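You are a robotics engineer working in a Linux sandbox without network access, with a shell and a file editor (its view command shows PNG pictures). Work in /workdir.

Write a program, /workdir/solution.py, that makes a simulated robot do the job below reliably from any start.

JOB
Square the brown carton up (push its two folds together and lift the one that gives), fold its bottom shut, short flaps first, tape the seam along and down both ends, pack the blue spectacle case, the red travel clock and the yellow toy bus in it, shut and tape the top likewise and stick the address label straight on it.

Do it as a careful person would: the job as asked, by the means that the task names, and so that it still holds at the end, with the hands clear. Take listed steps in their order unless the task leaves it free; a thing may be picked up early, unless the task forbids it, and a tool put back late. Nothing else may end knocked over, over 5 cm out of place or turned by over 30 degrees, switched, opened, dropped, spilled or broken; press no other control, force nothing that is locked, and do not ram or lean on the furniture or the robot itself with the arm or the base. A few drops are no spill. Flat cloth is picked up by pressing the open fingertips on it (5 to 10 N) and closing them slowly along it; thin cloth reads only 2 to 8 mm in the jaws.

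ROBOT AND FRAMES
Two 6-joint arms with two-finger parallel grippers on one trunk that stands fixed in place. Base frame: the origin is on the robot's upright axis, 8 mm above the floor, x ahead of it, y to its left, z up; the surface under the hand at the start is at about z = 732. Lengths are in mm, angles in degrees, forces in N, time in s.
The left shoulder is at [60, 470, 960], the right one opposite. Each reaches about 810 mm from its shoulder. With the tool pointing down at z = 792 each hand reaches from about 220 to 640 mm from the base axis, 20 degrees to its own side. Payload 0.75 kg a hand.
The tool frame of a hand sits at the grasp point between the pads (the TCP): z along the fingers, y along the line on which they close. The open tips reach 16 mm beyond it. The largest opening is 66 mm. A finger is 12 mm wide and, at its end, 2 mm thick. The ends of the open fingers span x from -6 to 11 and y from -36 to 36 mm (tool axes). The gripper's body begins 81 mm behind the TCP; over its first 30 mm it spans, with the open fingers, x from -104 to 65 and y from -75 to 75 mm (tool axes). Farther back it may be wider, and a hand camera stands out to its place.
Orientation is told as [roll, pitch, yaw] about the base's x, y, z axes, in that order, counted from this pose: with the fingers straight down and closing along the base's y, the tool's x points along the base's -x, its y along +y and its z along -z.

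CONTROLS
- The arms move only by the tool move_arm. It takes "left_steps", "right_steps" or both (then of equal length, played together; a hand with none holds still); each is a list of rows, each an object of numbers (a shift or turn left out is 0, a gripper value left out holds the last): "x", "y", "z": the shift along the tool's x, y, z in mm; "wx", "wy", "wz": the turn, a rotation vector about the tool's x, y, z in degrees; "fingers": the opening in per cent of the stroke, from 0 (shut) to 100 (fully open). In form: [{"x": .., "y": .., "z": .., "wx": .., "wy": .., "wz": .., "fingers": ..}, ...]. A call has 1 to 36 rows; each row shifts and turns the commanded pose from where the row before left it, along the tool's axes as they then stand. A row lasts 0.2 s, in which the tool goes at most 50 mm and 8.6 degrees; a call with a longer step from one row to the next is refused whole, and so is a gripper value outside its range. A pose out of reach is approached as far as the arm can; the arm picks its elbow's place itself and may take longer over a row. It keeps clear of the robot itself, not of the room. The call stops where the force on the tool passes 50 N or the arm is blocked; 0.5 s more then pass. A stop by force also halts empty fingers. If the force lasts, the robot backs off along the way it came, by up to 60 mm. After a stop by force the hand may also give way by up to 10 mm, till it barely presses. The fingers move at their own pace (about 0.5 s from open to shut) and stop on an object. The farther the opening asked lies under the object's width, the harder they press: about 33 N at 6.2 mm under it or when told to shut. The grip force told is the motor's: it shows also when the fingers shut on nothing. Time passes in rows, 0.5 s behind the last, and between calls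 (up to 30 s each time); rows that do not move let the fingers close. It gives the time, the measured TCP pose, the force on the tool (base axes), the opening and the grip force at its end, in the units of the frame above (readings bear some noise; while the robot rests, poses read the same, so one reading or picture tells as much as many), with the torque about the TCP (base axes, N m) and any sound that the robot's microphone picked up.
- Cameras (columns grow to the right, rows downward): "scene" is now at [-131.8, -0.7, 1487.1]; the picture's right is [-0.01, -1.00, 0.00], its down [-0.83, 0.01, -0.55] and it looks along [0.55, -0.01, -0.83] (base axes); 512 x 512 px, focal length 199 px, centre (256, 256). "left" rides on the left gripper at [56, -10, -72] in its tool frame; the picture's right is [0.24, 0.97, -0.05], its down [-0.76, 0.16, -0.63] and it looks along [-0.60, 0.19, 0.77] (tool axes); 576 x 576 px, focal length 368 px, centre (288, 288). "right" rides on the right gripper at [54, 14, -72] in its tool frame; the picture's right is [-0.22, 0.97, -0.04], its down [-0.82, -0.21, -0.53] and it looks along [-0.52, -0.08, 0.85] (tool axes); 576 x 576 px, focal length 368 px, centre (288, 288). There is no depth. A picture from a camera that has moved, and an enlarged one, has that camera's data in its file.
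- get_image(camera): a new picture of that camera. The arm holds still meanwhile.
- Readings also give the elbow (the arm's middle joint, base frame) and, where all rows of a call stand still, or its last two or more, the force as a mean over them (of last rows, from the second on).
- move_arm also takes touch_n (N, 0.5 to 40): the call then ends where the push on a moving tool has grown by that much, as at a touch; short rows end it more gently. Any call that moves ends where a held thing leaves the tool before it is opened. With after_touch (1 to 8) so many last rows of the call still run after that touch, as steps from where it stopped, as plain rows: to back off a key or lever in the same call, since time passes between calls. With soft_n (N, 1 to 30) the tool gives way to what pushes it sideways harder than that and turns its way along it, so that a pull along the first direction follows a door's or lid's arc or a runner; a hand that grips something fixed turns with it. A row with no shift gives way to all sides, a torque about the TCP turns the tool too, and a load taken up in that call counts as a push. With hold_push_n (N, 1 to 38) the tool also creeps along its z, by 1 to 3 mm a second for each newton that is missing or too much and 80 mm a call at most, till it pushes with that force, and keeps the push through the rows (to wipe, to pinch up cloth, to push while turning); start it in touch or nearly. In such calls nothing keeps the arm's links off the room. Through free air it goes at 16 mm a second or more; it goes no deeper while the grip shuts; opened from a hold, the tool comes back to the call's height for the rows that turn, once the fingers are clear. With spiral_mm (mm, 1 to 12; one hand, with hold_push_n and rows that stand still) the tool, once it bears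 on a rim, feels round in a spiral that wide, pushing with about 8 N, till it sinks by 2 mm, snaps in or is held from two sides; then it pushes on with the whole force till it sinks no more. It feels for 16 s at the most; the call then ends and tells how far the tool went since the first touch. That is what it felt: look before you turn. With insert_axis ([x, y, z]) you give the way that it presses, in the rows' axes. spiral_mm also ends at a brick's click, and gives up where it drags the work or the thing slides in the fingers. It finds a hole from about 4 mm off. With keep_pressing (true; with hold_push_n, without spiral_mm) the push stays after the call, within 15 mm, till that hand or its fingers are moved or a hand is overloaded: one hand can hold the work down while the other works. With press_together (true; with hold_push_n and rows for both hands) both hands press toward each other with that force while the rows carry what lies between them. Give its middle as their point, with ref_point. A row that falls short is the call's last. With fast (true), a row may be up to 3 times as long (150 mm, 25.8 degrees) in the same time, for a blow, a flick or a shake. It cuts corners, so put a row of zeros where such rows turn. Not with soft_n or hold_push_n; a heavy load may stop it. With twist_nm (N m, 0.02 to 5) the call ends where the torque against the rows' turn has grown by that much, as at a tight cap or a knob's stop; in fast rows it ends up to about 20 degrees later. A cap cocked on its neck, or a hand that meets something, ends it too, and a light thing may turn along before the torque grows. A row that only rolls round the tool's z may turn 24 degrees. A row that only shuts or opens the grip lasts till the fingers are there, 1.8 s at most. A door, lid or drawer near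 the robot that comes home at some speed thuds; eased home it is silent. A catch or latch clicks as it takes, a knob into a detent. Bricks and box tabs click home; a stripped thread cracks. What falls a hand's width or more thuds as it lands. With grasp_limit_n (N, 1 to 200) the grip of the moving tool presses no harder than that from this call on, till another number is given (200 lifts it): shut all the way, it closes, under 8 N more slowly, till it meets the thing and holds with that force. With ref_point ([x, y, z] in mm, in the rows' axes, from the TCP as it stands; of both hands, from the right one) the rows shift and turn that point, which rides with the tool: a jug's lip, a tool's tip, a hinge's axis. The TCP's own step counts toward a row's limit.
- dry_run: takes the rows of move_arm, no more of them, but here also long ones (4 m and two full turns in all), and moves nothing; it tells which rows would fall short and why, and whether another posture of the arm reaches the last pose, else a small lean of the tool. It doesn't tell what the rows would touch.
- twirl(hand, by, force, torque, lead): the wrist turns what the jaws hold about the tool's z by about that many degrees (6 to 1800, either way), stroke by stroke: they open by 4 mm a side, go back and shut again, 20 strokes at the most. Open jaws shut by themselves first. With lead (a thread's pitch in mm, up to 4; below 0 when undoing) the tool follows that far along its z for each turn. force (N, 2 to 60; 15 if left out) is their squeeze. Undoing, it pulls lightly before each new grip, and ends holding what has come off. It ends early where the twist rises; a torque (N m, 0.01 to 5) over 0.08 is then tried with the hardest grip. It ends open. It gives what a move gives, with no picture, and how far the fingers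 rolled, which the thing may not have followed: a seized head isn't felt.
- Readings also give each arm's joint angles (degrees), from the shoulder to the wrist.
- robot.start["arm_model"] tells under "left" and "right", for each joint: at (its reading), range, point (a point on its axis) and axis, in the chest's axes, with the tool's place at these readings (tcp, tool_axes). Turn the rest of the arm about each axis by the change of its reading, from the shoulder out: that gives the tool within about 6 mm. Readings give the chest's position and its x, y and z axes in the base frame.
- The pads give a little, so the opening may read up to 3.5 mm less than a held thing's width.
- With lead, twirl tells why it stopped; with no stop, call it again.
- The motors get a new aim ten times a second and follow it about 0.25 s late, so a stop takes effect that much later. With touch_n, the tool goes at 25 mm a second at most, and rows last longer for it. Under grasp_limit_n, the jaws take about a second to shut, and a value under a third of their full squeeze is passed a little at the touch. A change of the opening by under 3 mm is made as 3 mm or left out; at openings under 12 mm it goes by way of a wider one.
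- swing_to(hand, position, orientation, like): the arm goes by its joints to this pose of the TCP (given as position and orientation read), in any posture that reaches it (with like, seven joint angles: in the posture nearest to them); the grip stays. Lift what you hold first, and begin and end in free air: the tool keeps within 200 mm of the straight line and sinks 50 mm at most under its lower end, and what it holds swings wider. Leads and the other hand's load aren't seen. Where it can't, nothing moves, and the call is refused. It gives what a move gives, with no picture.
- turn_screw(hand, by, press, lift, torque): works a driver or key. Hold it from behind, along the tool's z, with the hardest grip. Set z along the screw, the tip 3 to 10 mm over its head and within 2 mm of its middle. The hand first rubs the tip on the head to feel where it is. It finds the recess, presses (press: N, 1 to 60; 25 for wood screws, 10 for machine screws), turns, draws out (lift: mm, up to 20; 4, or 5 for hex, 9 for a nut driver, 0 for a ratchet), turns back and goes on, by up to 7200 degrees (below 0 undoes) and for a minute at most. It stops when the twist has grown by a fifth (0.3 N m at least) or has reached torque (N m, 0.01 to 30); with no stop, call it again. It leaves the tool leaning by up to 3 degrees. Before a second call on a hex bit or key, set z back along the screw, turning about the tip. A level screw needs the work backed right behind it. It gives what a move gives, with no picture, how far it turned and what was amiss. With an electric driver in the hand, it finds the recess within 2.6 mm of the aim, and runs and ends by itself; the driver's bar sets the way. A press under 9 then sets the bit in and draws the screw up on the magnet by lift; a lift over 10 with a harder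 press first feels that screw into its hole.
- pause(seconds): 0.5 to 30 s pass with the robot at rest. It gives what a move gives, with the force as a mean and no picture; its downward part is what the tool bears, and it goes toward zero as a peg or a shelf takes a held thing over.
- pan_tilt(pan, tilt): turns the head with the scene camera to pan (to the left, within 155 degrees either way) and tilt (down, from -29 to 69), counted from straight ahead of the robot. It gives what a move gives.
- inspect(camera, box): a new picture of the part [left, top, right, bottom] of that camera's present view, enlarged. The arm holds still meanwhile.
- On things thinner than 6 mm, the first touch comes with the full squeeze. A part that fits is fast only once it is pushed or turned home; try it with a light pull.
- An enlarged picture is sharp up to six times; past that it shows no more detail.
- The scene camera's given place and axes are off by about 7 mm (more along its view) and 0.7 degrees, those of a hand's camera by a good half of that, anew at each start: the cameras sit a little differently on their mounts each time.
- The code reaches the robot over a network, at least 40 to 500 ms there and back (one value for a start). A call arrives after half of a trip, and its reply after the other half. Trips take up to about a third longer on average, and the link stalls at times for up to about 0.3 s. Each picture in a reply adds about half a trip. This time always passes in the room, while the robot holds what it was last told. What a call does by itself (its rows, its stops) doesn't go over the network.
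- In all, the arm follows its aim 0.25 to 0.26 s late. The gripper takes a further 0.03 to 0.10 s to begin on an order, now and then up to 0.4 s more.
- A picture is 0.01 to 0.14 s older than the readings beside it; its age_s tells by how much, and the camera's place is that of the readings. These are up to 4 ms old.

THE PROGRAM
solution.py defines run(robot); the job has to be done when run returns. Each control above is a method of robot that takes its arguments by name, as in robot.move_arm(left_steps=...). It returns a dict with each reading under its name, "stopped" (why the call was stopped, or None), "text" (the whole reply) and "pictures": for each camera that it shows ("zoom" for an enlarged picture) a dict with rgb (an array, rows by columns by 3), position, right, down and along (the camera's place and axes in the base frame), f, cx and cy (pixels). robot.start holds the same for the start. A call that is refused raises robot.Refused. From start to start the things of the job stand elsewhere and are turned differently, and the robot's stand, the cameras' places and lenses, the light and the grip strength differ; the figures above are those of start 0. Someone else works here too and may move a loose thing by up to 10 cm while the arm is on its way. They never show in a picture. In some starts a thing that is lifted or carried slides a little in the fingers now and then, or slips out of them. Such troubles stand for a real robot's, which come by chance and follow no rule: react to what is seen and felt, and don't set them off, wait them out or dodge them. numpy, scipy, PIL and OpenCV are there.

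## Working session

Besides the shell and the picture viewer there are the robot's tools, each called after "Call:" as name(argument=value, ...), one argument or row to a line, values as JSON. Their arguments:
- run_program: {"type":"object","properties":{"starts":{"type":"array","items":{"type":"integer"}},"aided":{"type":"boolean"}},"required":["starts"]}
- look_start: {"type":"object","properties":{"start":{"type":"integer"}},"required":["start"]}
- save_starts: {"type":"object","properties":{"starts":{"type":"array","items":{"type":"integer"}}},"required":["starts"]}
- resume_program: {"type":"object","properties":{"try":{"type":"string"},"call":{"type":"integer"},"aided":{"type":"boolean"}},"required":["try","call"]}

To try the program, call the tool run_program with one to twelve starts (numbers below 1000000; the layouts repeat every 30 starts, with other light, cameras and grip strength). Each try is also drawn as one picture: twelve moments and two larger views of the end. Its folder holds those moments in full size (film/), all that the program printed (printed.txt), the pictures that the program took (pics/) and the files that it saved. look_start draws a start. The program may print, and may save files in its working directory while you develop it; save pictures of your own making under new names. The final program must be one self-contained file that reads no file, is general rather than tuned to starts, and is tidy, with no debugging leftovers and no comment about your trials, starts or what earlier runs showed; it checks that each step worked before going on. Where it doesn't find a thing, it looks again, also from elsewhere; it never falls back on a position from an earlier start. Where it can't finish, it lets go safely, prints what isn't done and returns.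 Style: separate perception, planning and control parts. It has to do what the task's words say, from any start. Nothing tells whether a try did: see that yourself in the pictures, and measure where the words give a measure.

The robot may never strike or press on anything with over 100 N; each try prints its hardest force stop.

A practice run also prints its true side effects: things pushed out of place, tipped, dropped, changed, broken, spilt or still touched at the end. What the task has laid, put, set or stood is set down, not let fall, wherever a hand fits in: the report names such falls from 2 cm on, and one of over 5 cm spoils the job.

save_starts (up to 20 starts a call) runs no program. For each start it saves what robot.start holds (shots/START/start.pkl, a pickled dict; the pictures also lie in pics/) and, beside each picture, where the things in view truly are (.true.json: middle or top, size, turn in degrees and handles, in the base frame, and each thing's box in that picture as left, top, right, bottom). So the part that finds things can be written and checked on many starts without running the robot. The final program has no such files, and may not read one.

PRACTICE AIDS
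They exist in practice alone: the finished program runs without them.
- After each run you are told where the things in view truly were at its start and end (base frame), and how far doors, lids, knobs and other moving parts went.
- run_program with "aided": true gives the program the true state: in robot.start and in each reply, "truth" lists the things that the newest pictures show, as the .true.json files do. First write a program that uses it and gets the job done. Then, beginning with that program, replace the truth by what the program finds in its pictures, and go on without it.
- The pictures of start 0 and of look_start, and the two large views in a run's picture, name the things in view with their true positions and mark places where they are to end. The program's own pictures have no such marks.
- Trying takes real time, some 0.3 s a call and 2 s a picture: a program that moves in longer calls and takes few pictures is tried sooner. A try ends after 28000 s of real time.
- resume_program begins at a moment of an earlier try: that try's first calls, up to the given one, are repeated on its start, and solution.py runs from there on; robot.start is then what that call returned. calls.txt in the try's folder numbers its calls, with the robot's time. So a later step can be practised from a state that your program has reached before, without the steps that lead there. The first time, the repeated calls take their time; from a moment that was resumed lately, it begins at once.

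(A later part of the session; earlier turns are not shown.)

```bash
cd /workdir && cat src/m_control.py | sed -n '1,173p'
```

```text
# ======================================================================================
# Control
# ======================================================================================

class Arm(Kinematics):
    """What is known of one arm: its readings, where it is meant to be, and the command that holds it there."""

    def __init__(self, side, calibration, reply):
        super().__init__(side)
        self.calibration, self.load = calibration, NO_LOAD
        self.read(reply)
        self.forget_command()
        self.opening = self.width

    def read(self, reply):
        turn = Rotation.from_euler('xyz', reply[self.side + '_orientation'], degrees=True).as_matrix()
        reading = Pose(vec(*reply[self.side + '_position']), turn @ TOOL_DOWN)
        self.q_read = self.inverse(reading, np.delete(reply[self.side + '_joint angles'], 2))
        self.width = reply[self.side + '_gripper_width']
        self.force = vec(*reply[self.side + '_force'])

    def forget_command(self):
        """After a stop the command is only roughly known, till the next swing sets it anew."""
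        self.command, self.sure = self.forward(self.q_read), False
        self.q_aim, self.moving, self.push = self.q_read, np.zeros(6), NO_PUSH

    @property
    def zeros(self):
        return self.calibration.joints(self.side)

    @property
    def q(self):
        return self.q_read + self.zeros

    @property
    def pose(self):
        return self.forward(self.q)

    @property
    def tip(self):
        return self.pose.at(TIP)

    @property
    def aim(self):
        return self.forward(self.q_aim + self.zeros)

    @property
    def shortfall(self):
        """The way from the fingertips to where they are meant to be."""
        return self.aim.at(TIP) - self.tip

    def solids(self):
        return hand_solids(self.pose, self.width) + [link.corners() for link in self.links(self.q)]

    def boxes(self):
        return hand_boxes(self.pose) + self.links(self.q) + self.load.placed(self.pose)

    def command_for(self, pose, push, moving):
        q = self.inverse(pose, self.q_aim) - self.zeros
        return self.forward(q + self.lead(q, moving, push, self.load))

    def next_row(self, pose, width, push):
        q = self.inverse(pose, self.q_aim) - self.zeros
        self.moving = np.clip(self.moving + (q - self.q_aim) / 0.15, -1, 1)
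        command = self.command_for(pose, push, self.moving)
        step = self.command.inverse() @ command
        shift, turn = step.p, to_rotvec(step.R)
        shift, turn = shift / max(1.0, norm(shift) / 49), turn / max(1.0, norm(turn) / 8.4)
        self.command, self.q_aim, self.push = self.command @ Pose(shift, from_rotvec(turn)), q, push
        row = dict(zip(('x', 'y', 'z', 'wx', 'wy', 'wz'), np.round((*shift, *turn), 4).tolist()))
        if width is not None:
            self.opening, row['fingers'] = width, float(np.clip(100 * width / WIDEST, 0, 100))
        return row


class Rig:
    """The robot's controls, with the sag and the friction of the soft joints allowed for."""

    def __init__(self, robot):
        self.robot = robot
        self.calibration = Calibration()
        self.arms = {side: Arm(side, self.calibration, robot.start) for side in SIDES}
        self.wide_view = None
        self.heard = []

    def _take(self, reply):
        for arm in self.arms.values():
            arm.read(reply)
        self.heard += re.findall(r'\w+', ' '.join(re.findall(r'heard: (.*)', reply['text'])))
        return reply

    def _rows(self, goals, step, turn):
        """Rows that take the hands through their goals side by side."""
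        rows = {side: [] for side in goals}
        for index in range(max(map(len, goals.values()))):
            legs, count = [], 1
            for side, own in goals.items():
                arm, goal = self.arms[side], own[min(index, len(own) - 1)]
                end = goal._replace(pose=goal.pose or arm.aim)
                legs.append((arm, Goal(arm.aim, arm.opening, arm.push), end))
                distance, angle = arm.command.gap(arm.command_for(end.pose, end.push, arm.moving))
                count = max(count, int(np.ceil(max(distance / step, angle / turn))))
            for share in np.arange(1, count + 1) / count:
                for arm, start, end in legs:
                    rows[arm.side].append(arm.next_row(*start.toward(end, share)))
        return rows

    def move(self, step=36.0, turn=7.0, rest=0, **orders):
        """Lead one hand or both (left=..., right=...) through poses or goals; False if that was stopped.

        Other orders are passed on to the robot."""
        goals = {side: as_goals(orders.pop(side)) for side in SIDES if side in orders}
        rows = {side: own + [{'x': 0.0}] * rest for side, own in self._rows(goals, step, turn).items()}
        for first in range(0, len(next(iter(rows.values()))), 36):
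            part = {side + '_steps': own[first:first + 36] for side, own in rows.items()}
            reply = self._take(self.robot.move_arm(**part, **orders))
            if reply['stopped']:
                for side in SIDES if 'measured one' in reply['stopped'] else goals:
                    self.arms[side].forget_command()
                return False
            for side in goals:
                self.arms[side].sure &= side + ' hand out of reach' not in reply['text'] and 'hold_push_n' not in orders
        return True

    def grip(self, **widths):
        """Set the jaws of one hand or both, with the arms at rest."""
        return self.move(rest=2, **{side: Goal(None, width, self.arms[side].push) for side, width in widths.items()})

    def swing(self, side, pose):
        """Go to a pose in free air by the robot's own means, which also sets the command anew."""
        arm = self.arms[side]
        q = arm.inverse(pose) - arm.zeros
        moving = np.clip(q - arm.q_read, -1, 1)
        command = arm.forward(q + arm.lead(q, moving, NO_PUSH, arm.load))
        orientation = Rotation.from_matrix(command.R @ TOOL_DOWN).as_euler('xyz', degrees=True)
        try:
            reply = self._take(self.robot.swing_to(hand=side, position=command.p.tolist(),
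                                                   orientation=orientation.tolist(), like=np.insert(q, 2, 0).tolist()))
        except self.robot.Refused:
            return False
        arm.forget_command()
        if not reply['stopped']:
            arm.command, arm.sure, arm.q_aim, arm.moving = command, True, q, moving
        return arm.sure

    def turn_head(self, pan, tilt):
        self._take(self.robot.pan_tilt(pan=pan, tilt=tilt))
        self._take(self.robot.pause(seconds=0.5))
        self.wide_view = Picture.from_reply(self.robot.get_image(camera='scene')['pictures']['scene'])

    def raw_view(self, point, reach):
        """An enlarged picture of what lies within some mm of a point, with the camera as it is told."""
        size = self.wide_view.rgb.shape[0]
        half = int(np.clip(reach * self.wide_view.scale(point), 30, size / 2))
        left, top = np.clip(self.wide_view.project(point).astype(int) - half, 0, size - 2 * half).tolist()
        reply = self.robot.inspect(camera='scene', box=[left, top, left + 2 * half, top + 2 * half])
        return Picture.from_reply(reply['pictures']['zoom'])

    def view(self, point, reach):
        """The same with the calibrated camera, and the mask of what the robot itself hides."""
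        picture = self.raw_view(point, reach).corrected(self.calibration.camera)
        solids = [solid for arm in self.arms.values() for solid in arm.solids()]
        picture.hidden = picture.cover(solids + TRUNK_SOLIDS, 1 + 4 * picture.scale(point))
        return picture

    def hand_view(self, side):
        """A picture from a hand's camera, likewise."""
        arm, picture = self.arms[side], Picture.from_reply(self.robot.get_image(camera=side)['pictures'][side])
        picture.camera = arm.pose @ arm.forward(arm.q_read).inverse() @ picture.camera
        picture.hidden = picture.cover(hand_solids(arm.pose, arm.width)[:2] + TRUNK_SOLIDS, 15)
        return picture
```

```bash
cd /workdir; wc -l src/*.py; ls runs | tail -15; cat dev/s.sh; cat dev/l.sh
```

```text
   164 src/a_geom.py
   177 src/b_robot.py
   178 src/c_picture.py
   179 src/d_match.py
   181 src/e_things.py
   141 src/f_carton.py
   220 src/g_scene.py
   139 src/h_plan.py
   241 src/i_plan_steps.py
   357 src/j_plan_flaps.py
   128 src/k_plan_pack.py
    80 src/l_plan_gun.py
   173 src/m_control.py
   293 src/n_hands.py
   131 src/o_gun.py
   132 src/p_job.py
   220 src/q_job.py
   205 src/r_job.py
    44 src/y_main.py
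    94 src/z_dev.py
  3477 total
109_start20
110_start29
111_start1
112_start1
112_start10
112_start15
112_start17
112_start18
112_start20
112_start24
112_start25
112_start27
112_start29
112_start5
112_start8
#!/bin/bash
# short log without the truth's angles
bash /workdir/dev/l.sh "$@" | sed 's/ [a-z]*f=[-0-9]*//g; s/ [a-z]w=[0-9]*//g; s/<<lambda>//; s/colours_in<//' | grep -v '^  File'
#!/bin/bash
# l.sh RUNGLOB [from-checkpoint]
for d in /workdir/runs/$1; do echo "## $(basename $d)"; if [ -n "$2" ] && grep -q "== $2 done" $d/log.txt; then sed -n "/== $2 done/,\$p" $d/log.txt; else cat $d/log.txt; fi | grep -v '^    \|^Traceback' | sed 's/view look_at_carton<_look2/view/; s/\.0\([],  ]\)/\1/g; s/, /,/g' | cut -c1-200; done
```

```bash
cd /workdir; cat src/q_job.py
```

```text
class Folding(Squaring):
    """Standing the tube up, and bending its flaps."""

    def look_over(self, guess, **latitude):
        """Find the carton with both hands out of the way."""
        self.scene.carton = guess
        self.park(*SIDES)
        return self.find_carton(guess, **latitude)

    def carry_by_flap(self):
        """Lift the open tube by a flap and stand it, that flap on top, where it can be worked on."""
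        def slacks(site, boxes):
            yield from closing_slacks(scene, site._replace(corner=90.0), boxes)
            yield plan_lift_by_flap(carton, site.base, boxes).slack

        scene, carton = self.scene, self.scene.carton
        site = self.clear_site([carton._replace(base=base, lying=False) for base in sites(scene.table)], slacks)
        near, grasp, lifted, above, down = plan_lift_by_flap(carton, site.base, scene.boxes()).needed
        self.travel('right', near, 50)
        self.check_unmoved(self.find_carton(carton).tube, carton.tube)
        self.rig.move(step=10, right=grasp)
        self.grasp('right', Carton, Load.held_by(down, [site.box], CARTON_WEIGHT), BOARD)
        self.rig.move(step=15, right=lifted)
        self.check_hold('right')
        self.travel('right', above)
        self.set_down('right', down, 21)
        self.release('right', 40)
        self.withdraw('right', 60)
        if self.look_over(site, shear=20, bend=15, shapes=site.tumbled()).lying:
            raise Mishap('the carton has fallen over')

    @persistent
    def stand_up(self):
        if self.look_over(self.scene.carton, shear=20, shapes=self.scene.carton.tumbled()).lying:
            self.carry_by_flap()

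    def squeeze(self, holds, force=0.0, step=14, off=0.0):
        goals = {side: [hold.goal(side, force, off) for hold in holds] for side in SIDES}
        if not self.rig.move(step=step, turn=5, **goals):
            raise Mishap('the hands were stopped at the carton')
        if force and sum(arm.shortfall @ unit(arm.push) for arm in self.arms.values()) < -20:
            raise Mishap('the hands have missed or lost the carton')

    def carry(self, site):
        """Take the carton between both hands, let it hang from them and set it down on a site."""
        carton = self.scene.carton
        first, *between, last = plan_carrying(carton, site, self.scene.boxes()).needed
        self.travel_both({side: first.raised(50).goal(side, off=18) for side in SIDES})
        self.check_unmoved(self.find_carton(carton, shear=0).base, carton.base)
        for force, off, step in ((0, 18, 14), (0, 0, 6), (SQUEEZE, 0, 5)):
            self.squeeze([first], force, step, off)
        self.squeeze(between[:1], SQUEEZE, step=5)
        self.squeeze(between[1:], SQUEEZE, step=10)
        for height in range(15, -12, -5):
            self.squeeze([last.raised(height)], SQUEEZE, step=4)
            if max(arm.shortfall[2] for arm in self.arms.values()) < -3:
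                break
        self.scene.carton = site
        self.squeeze([last.raised(height + 3)], step=6)
        self.squeeze([last, last.raised(50)], off=18)
        self.look_over(site, bend=15, shapes=site.tumbled() if carton.lying or site.lying else ())

    def tow(self, site):
        """Slide the standing carton to a site by one of its flaps."""
        carton = self.scene.carton
        side, (near, pinch, *along, away) = plan_towing(carton, site, self.scene.boxes()).needed
        self.park(OTHER[side])
        self.travel(side, near, 40)
        self.check_unmoved(self.find_carton(carton, shear=0).base, carton.base)
        self.rig.move(step=10, **{side: pinch})
        self.grasp(side, Carton, NO_LOAD, BOARD)
        self.rig.move(step=8, turn=3, **{side: [pose.shifted(4 * UP) for pose in along]})
        self.scene.carton = site
        self.release(side, 40)
        self.rig.move(step=12, **{side: away})
        self.look_over(site, bend=30)

    def bring_to_site(self, options, needs):
        """Have the carton stand at the first of some options at which needs(scene, carton, boxes) are met."""
        def slacks(site, boxes):
            yield from needs(self.scene, site, boxes)
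            if site is not carton:
                yield 2 * (plan_towing(carton, site, boxes) or plan_carrying(carton, site, boxes)).slack

        carton = self.scene.carton
        site = self.clear_site(options, slacks)
        if site is not carton:
            bring = self.tow if plan_towing(carton, site, self.scene.boxes()) else self.carry
            bring(site)

    def has_room(self, needs, but=()):
        return least(functools.partial(needs, self.scene, boxes=self.scene.boxes(but)))(self.scene.carton) > 0

    def settle(self, needs):
        """The carton, carried elsewhere if some needs are met there but not where it stands.

        While both its ends are open, it would fold up between the hands."""
        with contextlib.suppress(Cramped):
            for _ in range(3):
                carton = self.scene.carton
                if not carton.lying and self.has_room(needs):
                    break
                if max(carton.under, *carton.flaps) < 30:
                    self.carry_by_flap()
                else:
                    options = [carton._replace(base=base, lying=False) for base in sites(self.scene.table)]
                    self.bring_to_site([carton] * (not carton.lying) + options, needs)
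        return self.scene.carton

    def push_through(self, ways):
        """Lead both hands through their goals; at a jam they go back.

        One that trails pushes harder, and one that holds the carton down follows where it gives."""
        efforts, given = dict.fromkeys(SIDES, 1.0), dict.fromkeys(SIDES, 0.0)
        for index in range(1, len(ways['left'])):
            for side, arm in self.arms.items():
                holds = max(arm.push[2], ways[side][index].push[2]) <= -HOLD
                given[side] = holds * np.clip(given[side] + arm.shortfall[2], 0, 16)
            goals = {side: way[index]._replace(pose=way[index].pose.shifted(-given[side] * UP))
                     for side, way in ways.items()}
            for _ in range(4):
                moved = self.rig.move(step=9, **{side: goal._replace(push=efforts[side] * goal.push)
                                                 for side, goal in goals.items()})
                trails = {side: self.arms[side].shortfall @ unit(goal.push) for side, goal in goals.items()
                          if norm(goal.push[:2]) > 0.2 * norm(goal.push)}
                slow = [side for side, trail in trails.items() if trail > 9 and efforts[side] < 2.1]
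                if not (moved and slow):
                    break
                efforts.update({side: efforts[side] + 0.3 for side in slow})
            if not moved or max(trails.values(), default=0) > 24:
                self.rig.move(step=9, **{side: way[:max(index - 1, 1)][::-1] for side, way in ways.items()})
                return False
        return True

    def bend_flaps(self, planner, needs, rests, pinches=None):
        """Carry out a stroke of both hands, whose last two goals lead away again; gives the angles of the flaps.

        `rests` tells at what angles it should leave which flaps."""
        carton = self.scene.carton if planner(self.scene.carton, self.scene.boxes()) else self.settle(needs)
        ways = planner(carton, self.scene.boxes()).needed
        self.travel_both({side: way[0] for side, way in ways.items()})
        self.check_unmoved(self.find_carton(carton, shear=0).base, carton.base)
        flaps = carton.flaps
        if self.push_through({side: way[:-2] for side, way in ways.items()}):
            flaps = vec(*[rests.get(k, angle) for k, angle in enumerate(flaps)])
            if pinches:
                self.rig.grip(**pinches)
                self.rig.grip(**dict.fromkeys(pinches, WIDEST))
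            self.rig.move(step=12, **{side: way[-2:] for side, way in ways.items()})
        self.scene.carton = carton._replace(flaps=np.min([carton.flaps, flaps, np.zeros(4)], 0))
        self.park(*SIDES)
        return self.find_carton(carton._replace(flaps=flaps, corner=89.0), bend=100).flaps[list(rests)]

    def fold_singly(self):
        """Push in the short flaps that stand, where their forces would not balance each other."""
        for side, k in SHORT_FLAPS.items():
            if self.scene.carton.flaps[k] < 35:
                self.bend_flaps(functools.partial(plan_one_short_flap, side=side), closing_slacks, {k: HALF_SHUT})

    @persistent
    def pinch_short_flaps(self, pinches):
        """Fold both flaps in and pinch one or both far past square, so that they stay down."""
        rests = {k: 90 if side in pinches else max(self.scene.carton.flaps[k], HALF_SHUT)
                 for side, k in SHORT_FLAPS.items()}
        angles = self.bend_flaps(functools.partial(plan_short_flaps, pinching=pinches), closing_slacks, rests, pinches)
        if angles.min() < 35:
            self.fold_singly()
            raise Mishap('a short flap did not go in')
        return angles

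    def fold_short_flaps(self):
        """The bottom's must not rise inside. Of the top's, only one can be pinched past what is packed."""
        if self.scene.carton.corner < 70:
            self.fold_singly()
        for attempt, allowed in enumerate((1, 3, 5, 8, 11, 16)):
            carton = self.scene.carton
            if carton.under:
                lacking = 90 - self.pinch_short_flaps({'right' if attempt % 3 == 2 else 'left': 8 if attempt else 11}).max()
            else:
                pinches = {side: 14 if 45 < carton.flaps[k] < 86 else 19 for side, k in SHORT_FLAPS.items()}
                lacking = np.maximum(90 - self.pinch_short_flaps(pinches), 0).sum() - 6
            if lacking < allowed:
                return
        raise Trouble('the short flaps do not stay down')

    @persistent
    def fold_long_flaps(self):
        """False if they jam against the short ones."""
        carton = self.scene.carton
        holder = min(SIDES, key=lambda side: carton.flaps[SHORT_FLAPS[side]])
        planner = functools.partial(plan_first_long_flap, holder=holder)
        if carton.under and max(carton.flaps[[FRONT, BACK]]) < 28 and planner(carton, self.scene.boxes()):
            if self.bend_flaps(planner, closing_slacks, {LONG_FLAPS[OTHER[holder]]: FOLDED}).max() < 28:
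                return False
        angles = self.bend_flaps(plan_long_flaps, closing_slacks, {FRONT: FOLDED, BACK: FOLDED})
        if angles.min() < 34 and angles.max() > 20:
            raise Mishap('the long flaps do not stay in')
        return angles.max() > 20

    @persistent
    def fold_shut(self):
        self.fold_short_flaps()
        if not self.fold_long_flaps():
            raise Mishap('the long flaps jam')

    @persistent
    def spread_flaps(self):
        if self.bend_flaps(plan_spreading, filling_slacks, {FRONT: SPREAD, BACK: SPREAD}).max() > SPREAD + 11:
            raise Mishap('the long flaps do not stay apart')

    @persistent
    def turn_over(self):
        """Lay the carton on its side, and then stand it on its taped end."""
        carton = self.look_over(self.scene.carton, shapes=self.scene.carton.tumbled())
        if not carton.under:
            self.bring_to_site([shape for base in sites(self.scene.table)
                                for shape in carton._replace(base=base).tumbled() if shape.lying], site_slacks)
        if not self.scene.carton.under or self.settle(filling_slacks).lying or not self.scene.carton.under:
            raise Mishap('the carton has not come round')
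```

```bash
cd /workdir; cat src/m_control.py src/n_hands.py
```

```text
# ======================================================================================
# Control
# ======================================================================================

class Arm(Kinematics):
    """What is known of one arm: its readings, where it is meant to be, and the command that holds it there."""

    def __init__(self, side, calibration, reply):
        super().__init__(side)
        self.calibration, self.load = calibration, NO_LOAD
        self.read(reply)
        self.forget_command()
        self.opening = self.width

    def read(self, reply):
        turn = Rotation.from_euler('xyz', reply[self.side + '_orientation'], degrees=True).as_matrix()
        reading = Pose(vec(*reply[self.side + '_position']), turn @ TOOL_DOWN)
        self.q_read = self.inverse(reading, np.delete(reply[self.side + '_joint angles'], 2))
        self.width = reply[self.side + '_gripper_width']
        self.force = vec(*reply[self.side + '_force'])

    def forget_command(self):
        """After a stop the command is only roughly known, till the next swing sets it anew."""
        self.command, self.sure = self.forward(self.q_read), False
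        self.q_aim, self.moving, self.push = self.q_read, np.zeros(6), NO_PUSH

    @property
    def zeros(self):
        return self.calibration.joints(self.side)

    @property
    def q(self):
        return self.q_read + self.zeros

    @property
    def pose(self):
        return self.forward(self.q)

    @property
    def tip(self):
        return self.pose.at(TIP)

    @property
    def aim(self):
        return self.forward(self.q_aim + self.zeros)

    @property
    def shortfall(self):
        """The way from the fingertips to where they are meant to be."""
        return self.aim.at(TIP) - self.tip

    def solids(self):
        return hand_solids(self.pose, self.width) + [link.corners() for link in self.links(self.q)]

    def boxes(self):
        return hand_boxes(self.pose) + self.links(self.q) + self.load.placed(self.pose)

    def command_for(self, pose, push, moving):
        q = self.inverse(pose, self.q_aim) - self.zeros
        return self.forward(q + self.lead(q, moving, push, self.load))

    def next_row(self, pose, width, push):
        q = self.inverse(pose, self.q_aim) - self.zeros
        self.moving = np.clip(self.moving + (q - self.q_aim) / 0.15, -1, 1)
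        command = self.command_for(pose, push, self.moving)
        step = self.command.inverse() @ command
        shift, turn = step.p, to_rotvec(step.R)
        shift, turn = shift / max(1.0, norm(shift) / 49), turn / max(1.0, norm(turn) / 8.4)
        self.command, self.q_aim, self.push = self.command @ Pose(shift, from_rotvec(turn)), q, push
        row = dict(zip(('x', 'y', 'z', 'wx', 'wy', 'wz'), np.round((*shift, *turn), 4).tolist()))
        if width is not None:
            self.opening, row['fingers'] = width, float(np.clip(100 * width / WIDEST, 0, 100))
        return row


class Rig:
    """The robot's controls, with the sag and the friction of the soft joints allowed for."""

    def __init__(self, robot):
        self.robot = robot
        self.calibration = Calibration()
        self.arms = {side: Arm(side, self.calibration, robot.start) for side in SIDES}
        self.wide_view = None
        self.heard = []

    def _take(self, reply):
        for arm in self.arms.values():
            arm.read(reply)
        self.heard += re.findall(r'\w+', ' '.join(re.findall(r'heard: (.*)', reply['text'])))
        return reply

    def _rows(self, goals, step, turn):
        """Rows that take the hands through their goals side by side."""
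        rows = {side: [] for side in goals}
        for index in range(max(map(len, goals.values()))):
            legs, count = [], 1
            for side, own in goals.items():
                arm, goal = self.arms[side], own[min(index, len(own) - 1)]
                end = goal._replace(pose=goal.pose or arm.aim)
                legs.append((arm, Goal(arm.aim, arm.opening, arm.push), end))
                distance, angle = arm.command.gap(arm.command_for(end.pose, end.push, arm.moving))
                count = max(count, int(np.ceil(max(distance / step, angle / turn))))
            for share in np.arange(1, count + 1) / count:
                for arm, start, end in legs:
                    rows[arm.side].append(arm.next_row(*start.toward(end, share)))
        return rows

    def move(self, step=36.0, turn=7.0, rest=0, **orders):
        """Lead one hand or both (left=..., right=...) through poses or goals; False if that was stopped.

        Other orders are passed on to the robot."""
        goals = {side: as_goals(orders.pop(side)) for side in SIDES if side in orders}
        rows = {side: own + [{'x': 0.0}] * rest for side, own in self._rows(goals, step, turn).items()}
        for first in range(0, len(next(iter(rows.values()))), 36):
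            part = {side + '_steps': own[first:first + 36] for side, own in rows.items()}
            reply = self._take(self.robot.move_arm(**part, **orders))
            if reply['stopped']:
                for side in SIDES if 'measured one' in reply['stopped'] else goals:
                    self.arms[side].forget_command()
                return False
            for side in goals:
                self.arms[side].sure &= side + ' hand out of reach' not in reply['text'] and 'hold_push_n' not in orders
        return True

    def grip(self, **widths):
        """Set the jaws of one hand or both, with the arms at rest."""
        return self.move(rest=2, **{side: Goal(None, width, self.arms[side].push) for side, width in widths.items()})

    def swing(self, side, pose):
        """Go to a pose in free air by the robot's own means, which also sets the command anew."""
        arm = self.arms[side]
        q = arm.inverse(pose) - arm.zeros
        moving = np.clip(q - arm.q_read, -1, 1)
        command = arm.forward(q + arm.lead(q, moving, NO_PUSH, arm.load))
        orientation = Rotation.from_matrix(command.R @ TOOL_DOWN).as_euler('xyz', degrees=True)
        try:
            reply = self._take(self.robot.swing_to(hand=side, position=command.p.tolist(),
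                                                   orientation=orientation.tolist(), like=np.insert(q, 2, 0).tolist()))
        except self.robot.Refused:
            return False
        arm.forget_command()
        if not reply['stopped']:
            arm.command, arm.sure, arm.q_aim, arm.moving = command, True, q, moving
        return arm.sure

    def turn_head(self, pan, tilt):
        self._take(self.robot.pan_tilt(pan=pan, tilt=tilt))
        self._take(self.robot.pause(seconds=0.5))
        self.wide_view = Picture.from_reply(self.robot.get_image(camera='scene')['pictures']['scene'])

    def raw_view(self, point, reach):
        """An enlarged picture of what lies within some mm of a point, with the camera as it is told."""
        size = self.wide_view.rgb.shape[0]
        half = int(np.clip(reach * self.wide_view.scale(point), 30, size / 2))
        left, top = np.clip(self.wide_view.project(point).astype(int) - half, 0, size - 2 * half).tolist()
        reply = self.robot.inspect(camera='scene', box=[left, top, left + 2 * half, top + 2 * half])
        return Picture.from_reply(reply['pictures']['zoom'])

    def view(self, point, reach):
        """The same with the calibrated camera, and the mask of what the robot itself hides."""
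        picture = self.raw_view(point, reach).corrected(self.calibration.camera)
        solids = [solid for arm in self.arms.values() for solid in arm.solids()]
        picture.hidden = picture.cover(solids + TRUNK_SOLIDS, 1 + 4 * picture.scale(point))
        return picture

    def hand_view(self, side):
        """A picture from a hand's camera, likewise."""
        arm, picture = self.arms[side], Picture.from_reply(self.robot.get_image(camera=side)['pictures'][side])
        picture.camera = arm.pose @ arm.forward(arm.q_read).inverse() @ picture.camera
        picture.hidden = picture.cover(hand_solids(arm.pose, arm.width)[:2] + TRUNK_SOLIDS, 15)
        return picture


def persistent(step):
    """Make a step begin anew after a mishap, a few times over."""
    @functools.wraps(step)
    def attempts(worker, *arguments):
        for tries_left in range(11, -1, -1):
            try:
                return step(worker, *arguments)
            except Mishap as mishap:
                if not tries_left:
                    raise Trouble(str(mishap)) from None
                print(f'Once more, since {mishap}.')
                worker.back_off()
    return attempts


class Worker:
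    """The skills that the steps of the job share: going about safely, and looking again."""

    HEAD = (-15, 53)

    def __init__(self, robot):
        self.rig = Rig(robot)
        self.arms = self.rig.arms
        self.scene = Scene(self.rig.calibration, self.rig.view)
        self.held, self.stood_back = {}, False

    def gap_to_other(self, side, pose, width):
        arm = self.arms[side]
        room = Room(side, self.arms[OTHER[side]].boxes(), arm.width if width is None else width, arm.load)
        return room.gaps(arm.inverse(pose)).min()

    def travel(self, side, pose, width=None):
        """Take a hand through free air to a pose."""
        arm, scene = self.arms[side], self.scene
        if self.gap_to_other(side, pose, width) < 5 and not self.arms[OTHER[side]].push.any():
            self.park(OTHER[side])
        for _ in range(3):
            boxes = scene.boxes() + [scene.top()] + self.arms[OTHER[side]].boxes()
            boxes += [] if Carton in scene.taken else [scene.carton.box]
            path = Room(side, boxes, max(arm.width, width or 0), arm.load).route(arm.q, pose)
            arrived = self.rig.move(**{side: [Goal(step, width) for step in path]})
            self.check_hold(side)
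            if arrived and (not arm.sure or norm(arm.shortfall) > 5):
                self.rig.swing(side, pose)
            if arrived and arm.sure:
                return
        raise Trouble(f'the {side} hand does not get to its place')

    def travel_both(self, goals):
        for side in sorted(goals, key=lambda side: -self.gap_to_other(side, *goals[side][:2])):
            self.travel(side, *goals[side][:2])

    def shift(self, shifts, width=None, **options):
        """Move hands straight by so much from where they are meant to be."""
        return self.rig.move(**options, **{side: Goal(self.arms[side].aim.shifted(shift), width)
                                           for side, shift in shifts.items()})

    def set_down(self, side, pose, slide):
        """Lower a load till the table takes it over; it may have slid in the jaws by up to so many mm."""
        arm = self.arms[side]
        shortfall, force = np.clip(arm.shortfall[2], -3, 0), arm.force[2]
        for height in np.arange(slide, -5, -5):
            moved = self.rig.move(step=6, **{side: pose.shifted(height * UP)})
            if not moved or shortfall - arm.shortfall[2] > (3 if arm.force[2] > force + 3 else 7):
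                break

    def withdraw(self, side, height):
        self.rig.move(step=15, **{side: raised(side, self.arms[side].aim, height)})

    def back_off(self):
        """Raise the hands that are at the carton."""
        box = self.scene.carton.box
        for side, arm in reversed(self.arms.items()):
            lowest = arm.pose.at(arm.load.contact)
            if box.distance(lowest) < 25:
                self.rig.move(step=10, **{side: Goal()})
                self.withdraw(side, box.corners()[:, 2].max() + 40 - lowest[2])

    def park(self, *sides):
        for side in sides:
            if self.arms[side].pose.gap(PARKED[side])[0] > 20:
                self.travel(side, PARKED[side])

    def from_elsewhere(self, look, free_hands=()):
        """Repeat a look till it finds something: with the hands out of the way, then with the head turned."""
        found = look()
        self.stood_back = not found
        if not found:
            self.park(*free_hands)
            found = look()
        if not found:
            for pan in (14, -14):
                self.rig.turn_head(self.HEAD[0] + pan, self.HEAD[1])
                found = found or look()
            self.rig.turn_head(*self.HEAD)
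        return found

    def peek_for(self, side, kind):
        """Look for a thing with a hand's camera: where it was, and along the robot's own front."""
        scene = self.scene
        spots = [thing.middle for thing in scene.lying([kind])]
        for spot in spots + [vec(210, SIDES[side] * y, scene.table) for y in (350, 150, -50)]:
            plan = plan_peek(scene, side, spot)
            if plan:
                self.travel(side, plan.option[0], WIDEST)
                if scene.find_in(self.rig.hand_view(side), kind, spot, 160):
                    return scene.things[kind]
        raise Trouble(f'the {kind.name} is nowhere to be seen')

    def find(self, kind):
        side = 'right' if kind is GUN else 'left'
        self.park(side)
        thing = self.from_elsewhere(lambda: self.scene.look_for(kind), SIDES)
        return thing or self.peek_for(side, kind)

    def find_carton(self, guess, free_hands=SIDES, **latitude):
        self.scene.carton = guess
        carton = self.from_elsewhere(lambda: self.scene.look_at_carton(guess, **latitude), free_hands)
        if not carton:
            raise Trouble('the carton is not to be seen in the shape that it should have')
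        return carton

    def check_unmoved(self, seen, planned):
        """Make sure that the last look left both a thing and the hands where they were expected."""
        moved, turned = seen.gap(planned)
        if moved > 10 or turned > 8 or self.stood_back:
            raise Mishap('a thing is not where it was')

    def survey(self):
        if not self.from_elsewhere(lambda: self.scene.survey() is None):
            raise Trouble(f'the {self.scene.survey() or "table"} is nowhere to be seen')
        for kind in ITEMS:
            if kind not in self.scene.things:
                self.peek_for('left', kind)

    def drag(self, ways):
        """Slide something over the table under the shut fingers. Their push is kept even, or they would wedge."""
        def advance(share):
            moved = self.rig.move(**{side: Goal(way[1].toward(way[-2], share).shifted(rises[side] * UP), None, pushes[side])
                                     for side, way in ways.items()})
            for side, arm in arms.items():
                excess = arm.force[2] - DRAG_PUSH
                more = vec(*0.25 * (arm.shortfall - offsets[side])[:2], 0.3 * excess)
                pushes[side] = np.clip(pushes[side] + more, -12, 12)
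                rises[side] = np.clip(rises[side] + 0.1 * excess, -12, 12)
            return moved

        self.travel_both({side: Goal(way[0], 0) for side, way in ways.items()})
        self.rig.move(step=8, **{side: way[1] for side, way in ways.items()})
        arms, pushes, rises = {side: self.arms[side] for side in ways}, dict.fromkeys(ways, -4 * UP), dict.fromkeys(ways, 0.0)
        offsets = {side: arm.shortfall for side, arm in arms.items()}
        for _ in range(10):
            if not advance(0) or all(abs(arm.force[2] - DRAG_PUSH) < 3.5 for arm in arms.values()):
                break
        count = int(max(way[1].gap(way[-2])[0] for way in ways.values()) / 10) + 2
        for share in np.minimum(np.arange(1, count + 3) / count, 1):
            if not advance(share):
                break
        self.rig.move(step=10, **{side: [arm.pose.shifted(3 * UP), arm.pose.shifted(28 * UP)] for side, arm in arms.items()})

    def grasp(self, side, what, load, width):
        """Shut the jaws on a thing of about some width."""
        self.rig.grip(**{side: 0})
        self.held[side] = what, width
        self.scene.taken.add(what)
        self.check_hold(side)
        self.arms[side].load = load

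    def check_hold(self, side):
        if side in self.held:
            arm, (what, width) = self.arms[side], self.held[side]
            if not 0.7 * width - 1.5 < arm.width < 1.15 * width + 2:
                self.scene.suppose_under(what, arm.pose.at(arm.load.centre))
                self.release(side, WIDEST)
                raise Mishap(f'the {side} hand has missed or lost what it was to hold')

    def release(self, side, width):
        self.arms[side].load = NO_LOAD
        self.scene.taken.discard(self.held.pop(side)[0])
        self.rig.move(rest=1, **{side: Goal()})
        self.rig.grip(**{side: width})

    def straddle(self, side, kind, pose, width):
        """Bring the open fingers down on either side of a thing."""
        self.travel(side, from_above(pose)[0], width)
        if self.scene.is_gone(kind):
            raise Mishap(f'the {kind.name} is not where it was')
        if not self.rig.move(step=8, touch_n=15, **{side: pose}) or self.arms[side].shortfall[2] < -6:
            self.withdraw(side, 80)
            raise Mishap(f'a finger came down on the {kind.name}')

    def pick_up(self, thing, grasp):
        """Take an item in the left hand."""
        self.scene.things[thing.kind] = thing
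        pose = thing.pose @ grasp
        self.straddle('left', thing.kind, pose, WIDEST)
        self.grasp('left', thing.kind, Load.held_by(pose, [thing.box], ITEM_WEIGHT), thing.size[1])
        self.shift({'left': 50 * UP}, step=12)
        self.check_hold('left')

    def put_down(self, thing, place, grasp):
        self.travel('left', (place @ grasp).shifted(30 * UP))
        self.set_down('left', place @ grasp, 9)
        self.release('left', WIDEST)
        self.scene.things[thing.kind] = thing._replace(pose=place)
        self.withdraw('left', 60)
        self.find(thing.kind)

    def pull_nearer(self, thing):
        """Slide an item to where it can be picked up, or put aside another one that hinders this."""
        scene, plan = self.scene, plan_pull(self.scene, thing)
        if plan:
            moved, way = plan.option
            self.drag({'left': way})
            scene.things[thing.kind] = moved
            return
        for other in scene.lying(ITEMS):
            if plan_pull(scene.imagined(without=other.kind), thing) and plan_aside(scene, other):
                return self.put_aside(other.kind)
        raise Trouble(f'the {thing.kind.name} is out of reach')

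    @persistent
    def put_aside(self, kind, site=None):
        """Bring an item to a free place on the left, within easy reach also once the carton is at a site."""
        thing = self.find(kind)
        plan = site and plan_aside(self.scene, thing, while_packing(self.scene, site)) or plan_aside(self.scene, thing)
        if not plan:
            self.pull_nearer(thing)
            raise Mishap(f'the {kind.name} had to be pulled nearer')
        grasp, place = plan.option
        self.pick_up(thing, grasp)
        self.put_down(thing, place, grasp)

    def clear_site(self, options, slacks):
        """Choose among some places for the carton, and put aside the items that are in the way there."""
        for _ in range(5):
            place, in_the_way = choose_place(self.scene, options, slacks).needed
            in_the_way += hemmed_in(self.scene, place)
            log('site', f0([*place.base.p[:2], place.base.yaw]), *[k.name.split()[1] for k in in_the_way])
            if not in_the_way:
                return place
            self.put_aside(in_the_way[0], place)
        return best_of(options, least(functools.partial(slacks, boxes=self.scene.boxes()))).needed

    def show_fingers(self):
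        """Show the fingertips to the head's camera in several postures."""
        seen = dict.fromkeys(SIDES, 0)
        for pair in SHOWN:
            poses = {side: tip_pose(place[:3], tool_axes(*place[3:])) for side, place in zip(SIDES, pair)}
            poses = {side: pose for side, pose in poses.items()
                     if Room(side, self.scene.boxes()).gaps(self.arms[side].inverse(pose)).min() > 25}
            if len(poses) < 2 or min(seen.values()) >= 5:
                continue
            self.travel_both({side: Goal(pose, WIDEST) for side, pose in poses.items()})
            left, right = (arm.tip for arm in self.arms.values())
            picture = self.rig.raw_view((left + right) / 2, norm(left - right) / 2 + 100)
            for side, arm in self.arms.items():
                seen[side] += self.rig.calibration.see_fingers(picture, side, arm.q_read, arm.width)
        if min(seen.values()) < 2:
            raise Trouble('the fingertips are not to be seen')
        self.rig.calibration.solve()

    def touch_table(self, side, near):
        arm, plan = self.arms[side], plan_touch(self.scene, side, near)
        if not plan:
            return
        pose, first = plan.option[0], 8 if self.rig.calibration.touches else 28
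        self.travel(side, pose.shifted(75 * UP), 0)
        if self.rig.move(step=5, touch_n=15, **{side: pose.shifted(first * UP)}):
            for height in range(first - 4, -60, -4):
                before = arm.tip[2]
                self.rig.move(**{side: pose.shifted(height * UP)})
                if before - arm.tip[2] < 1.5 and arm.shortfall[2] < -3.5:
                    self.rig.calibration.touch(side, arm.q_read)
                    break
        self.rig.move(**{side: pose.shifted(75 * UP)})

    def get_ready(self):
        """Find the things, and bring camera, arms and table into one frame."""
        for side in SIDES:
            self.rig.swing(side, PARKED[side])
        self.rig.turn_head(*self.HEAD)
        self.survey()
        self.show_fingers()
        for side, places in (('right', ((380, -40), (330, -480))), ('left', ((330, 260), (340, 0)))):
            for near in places:
                self.touch_table(side, near)
            self.park(side)
        if not self.rig.calibration.touches:
            raise Trouble('the table is not to be felt')
        self.survey()
```

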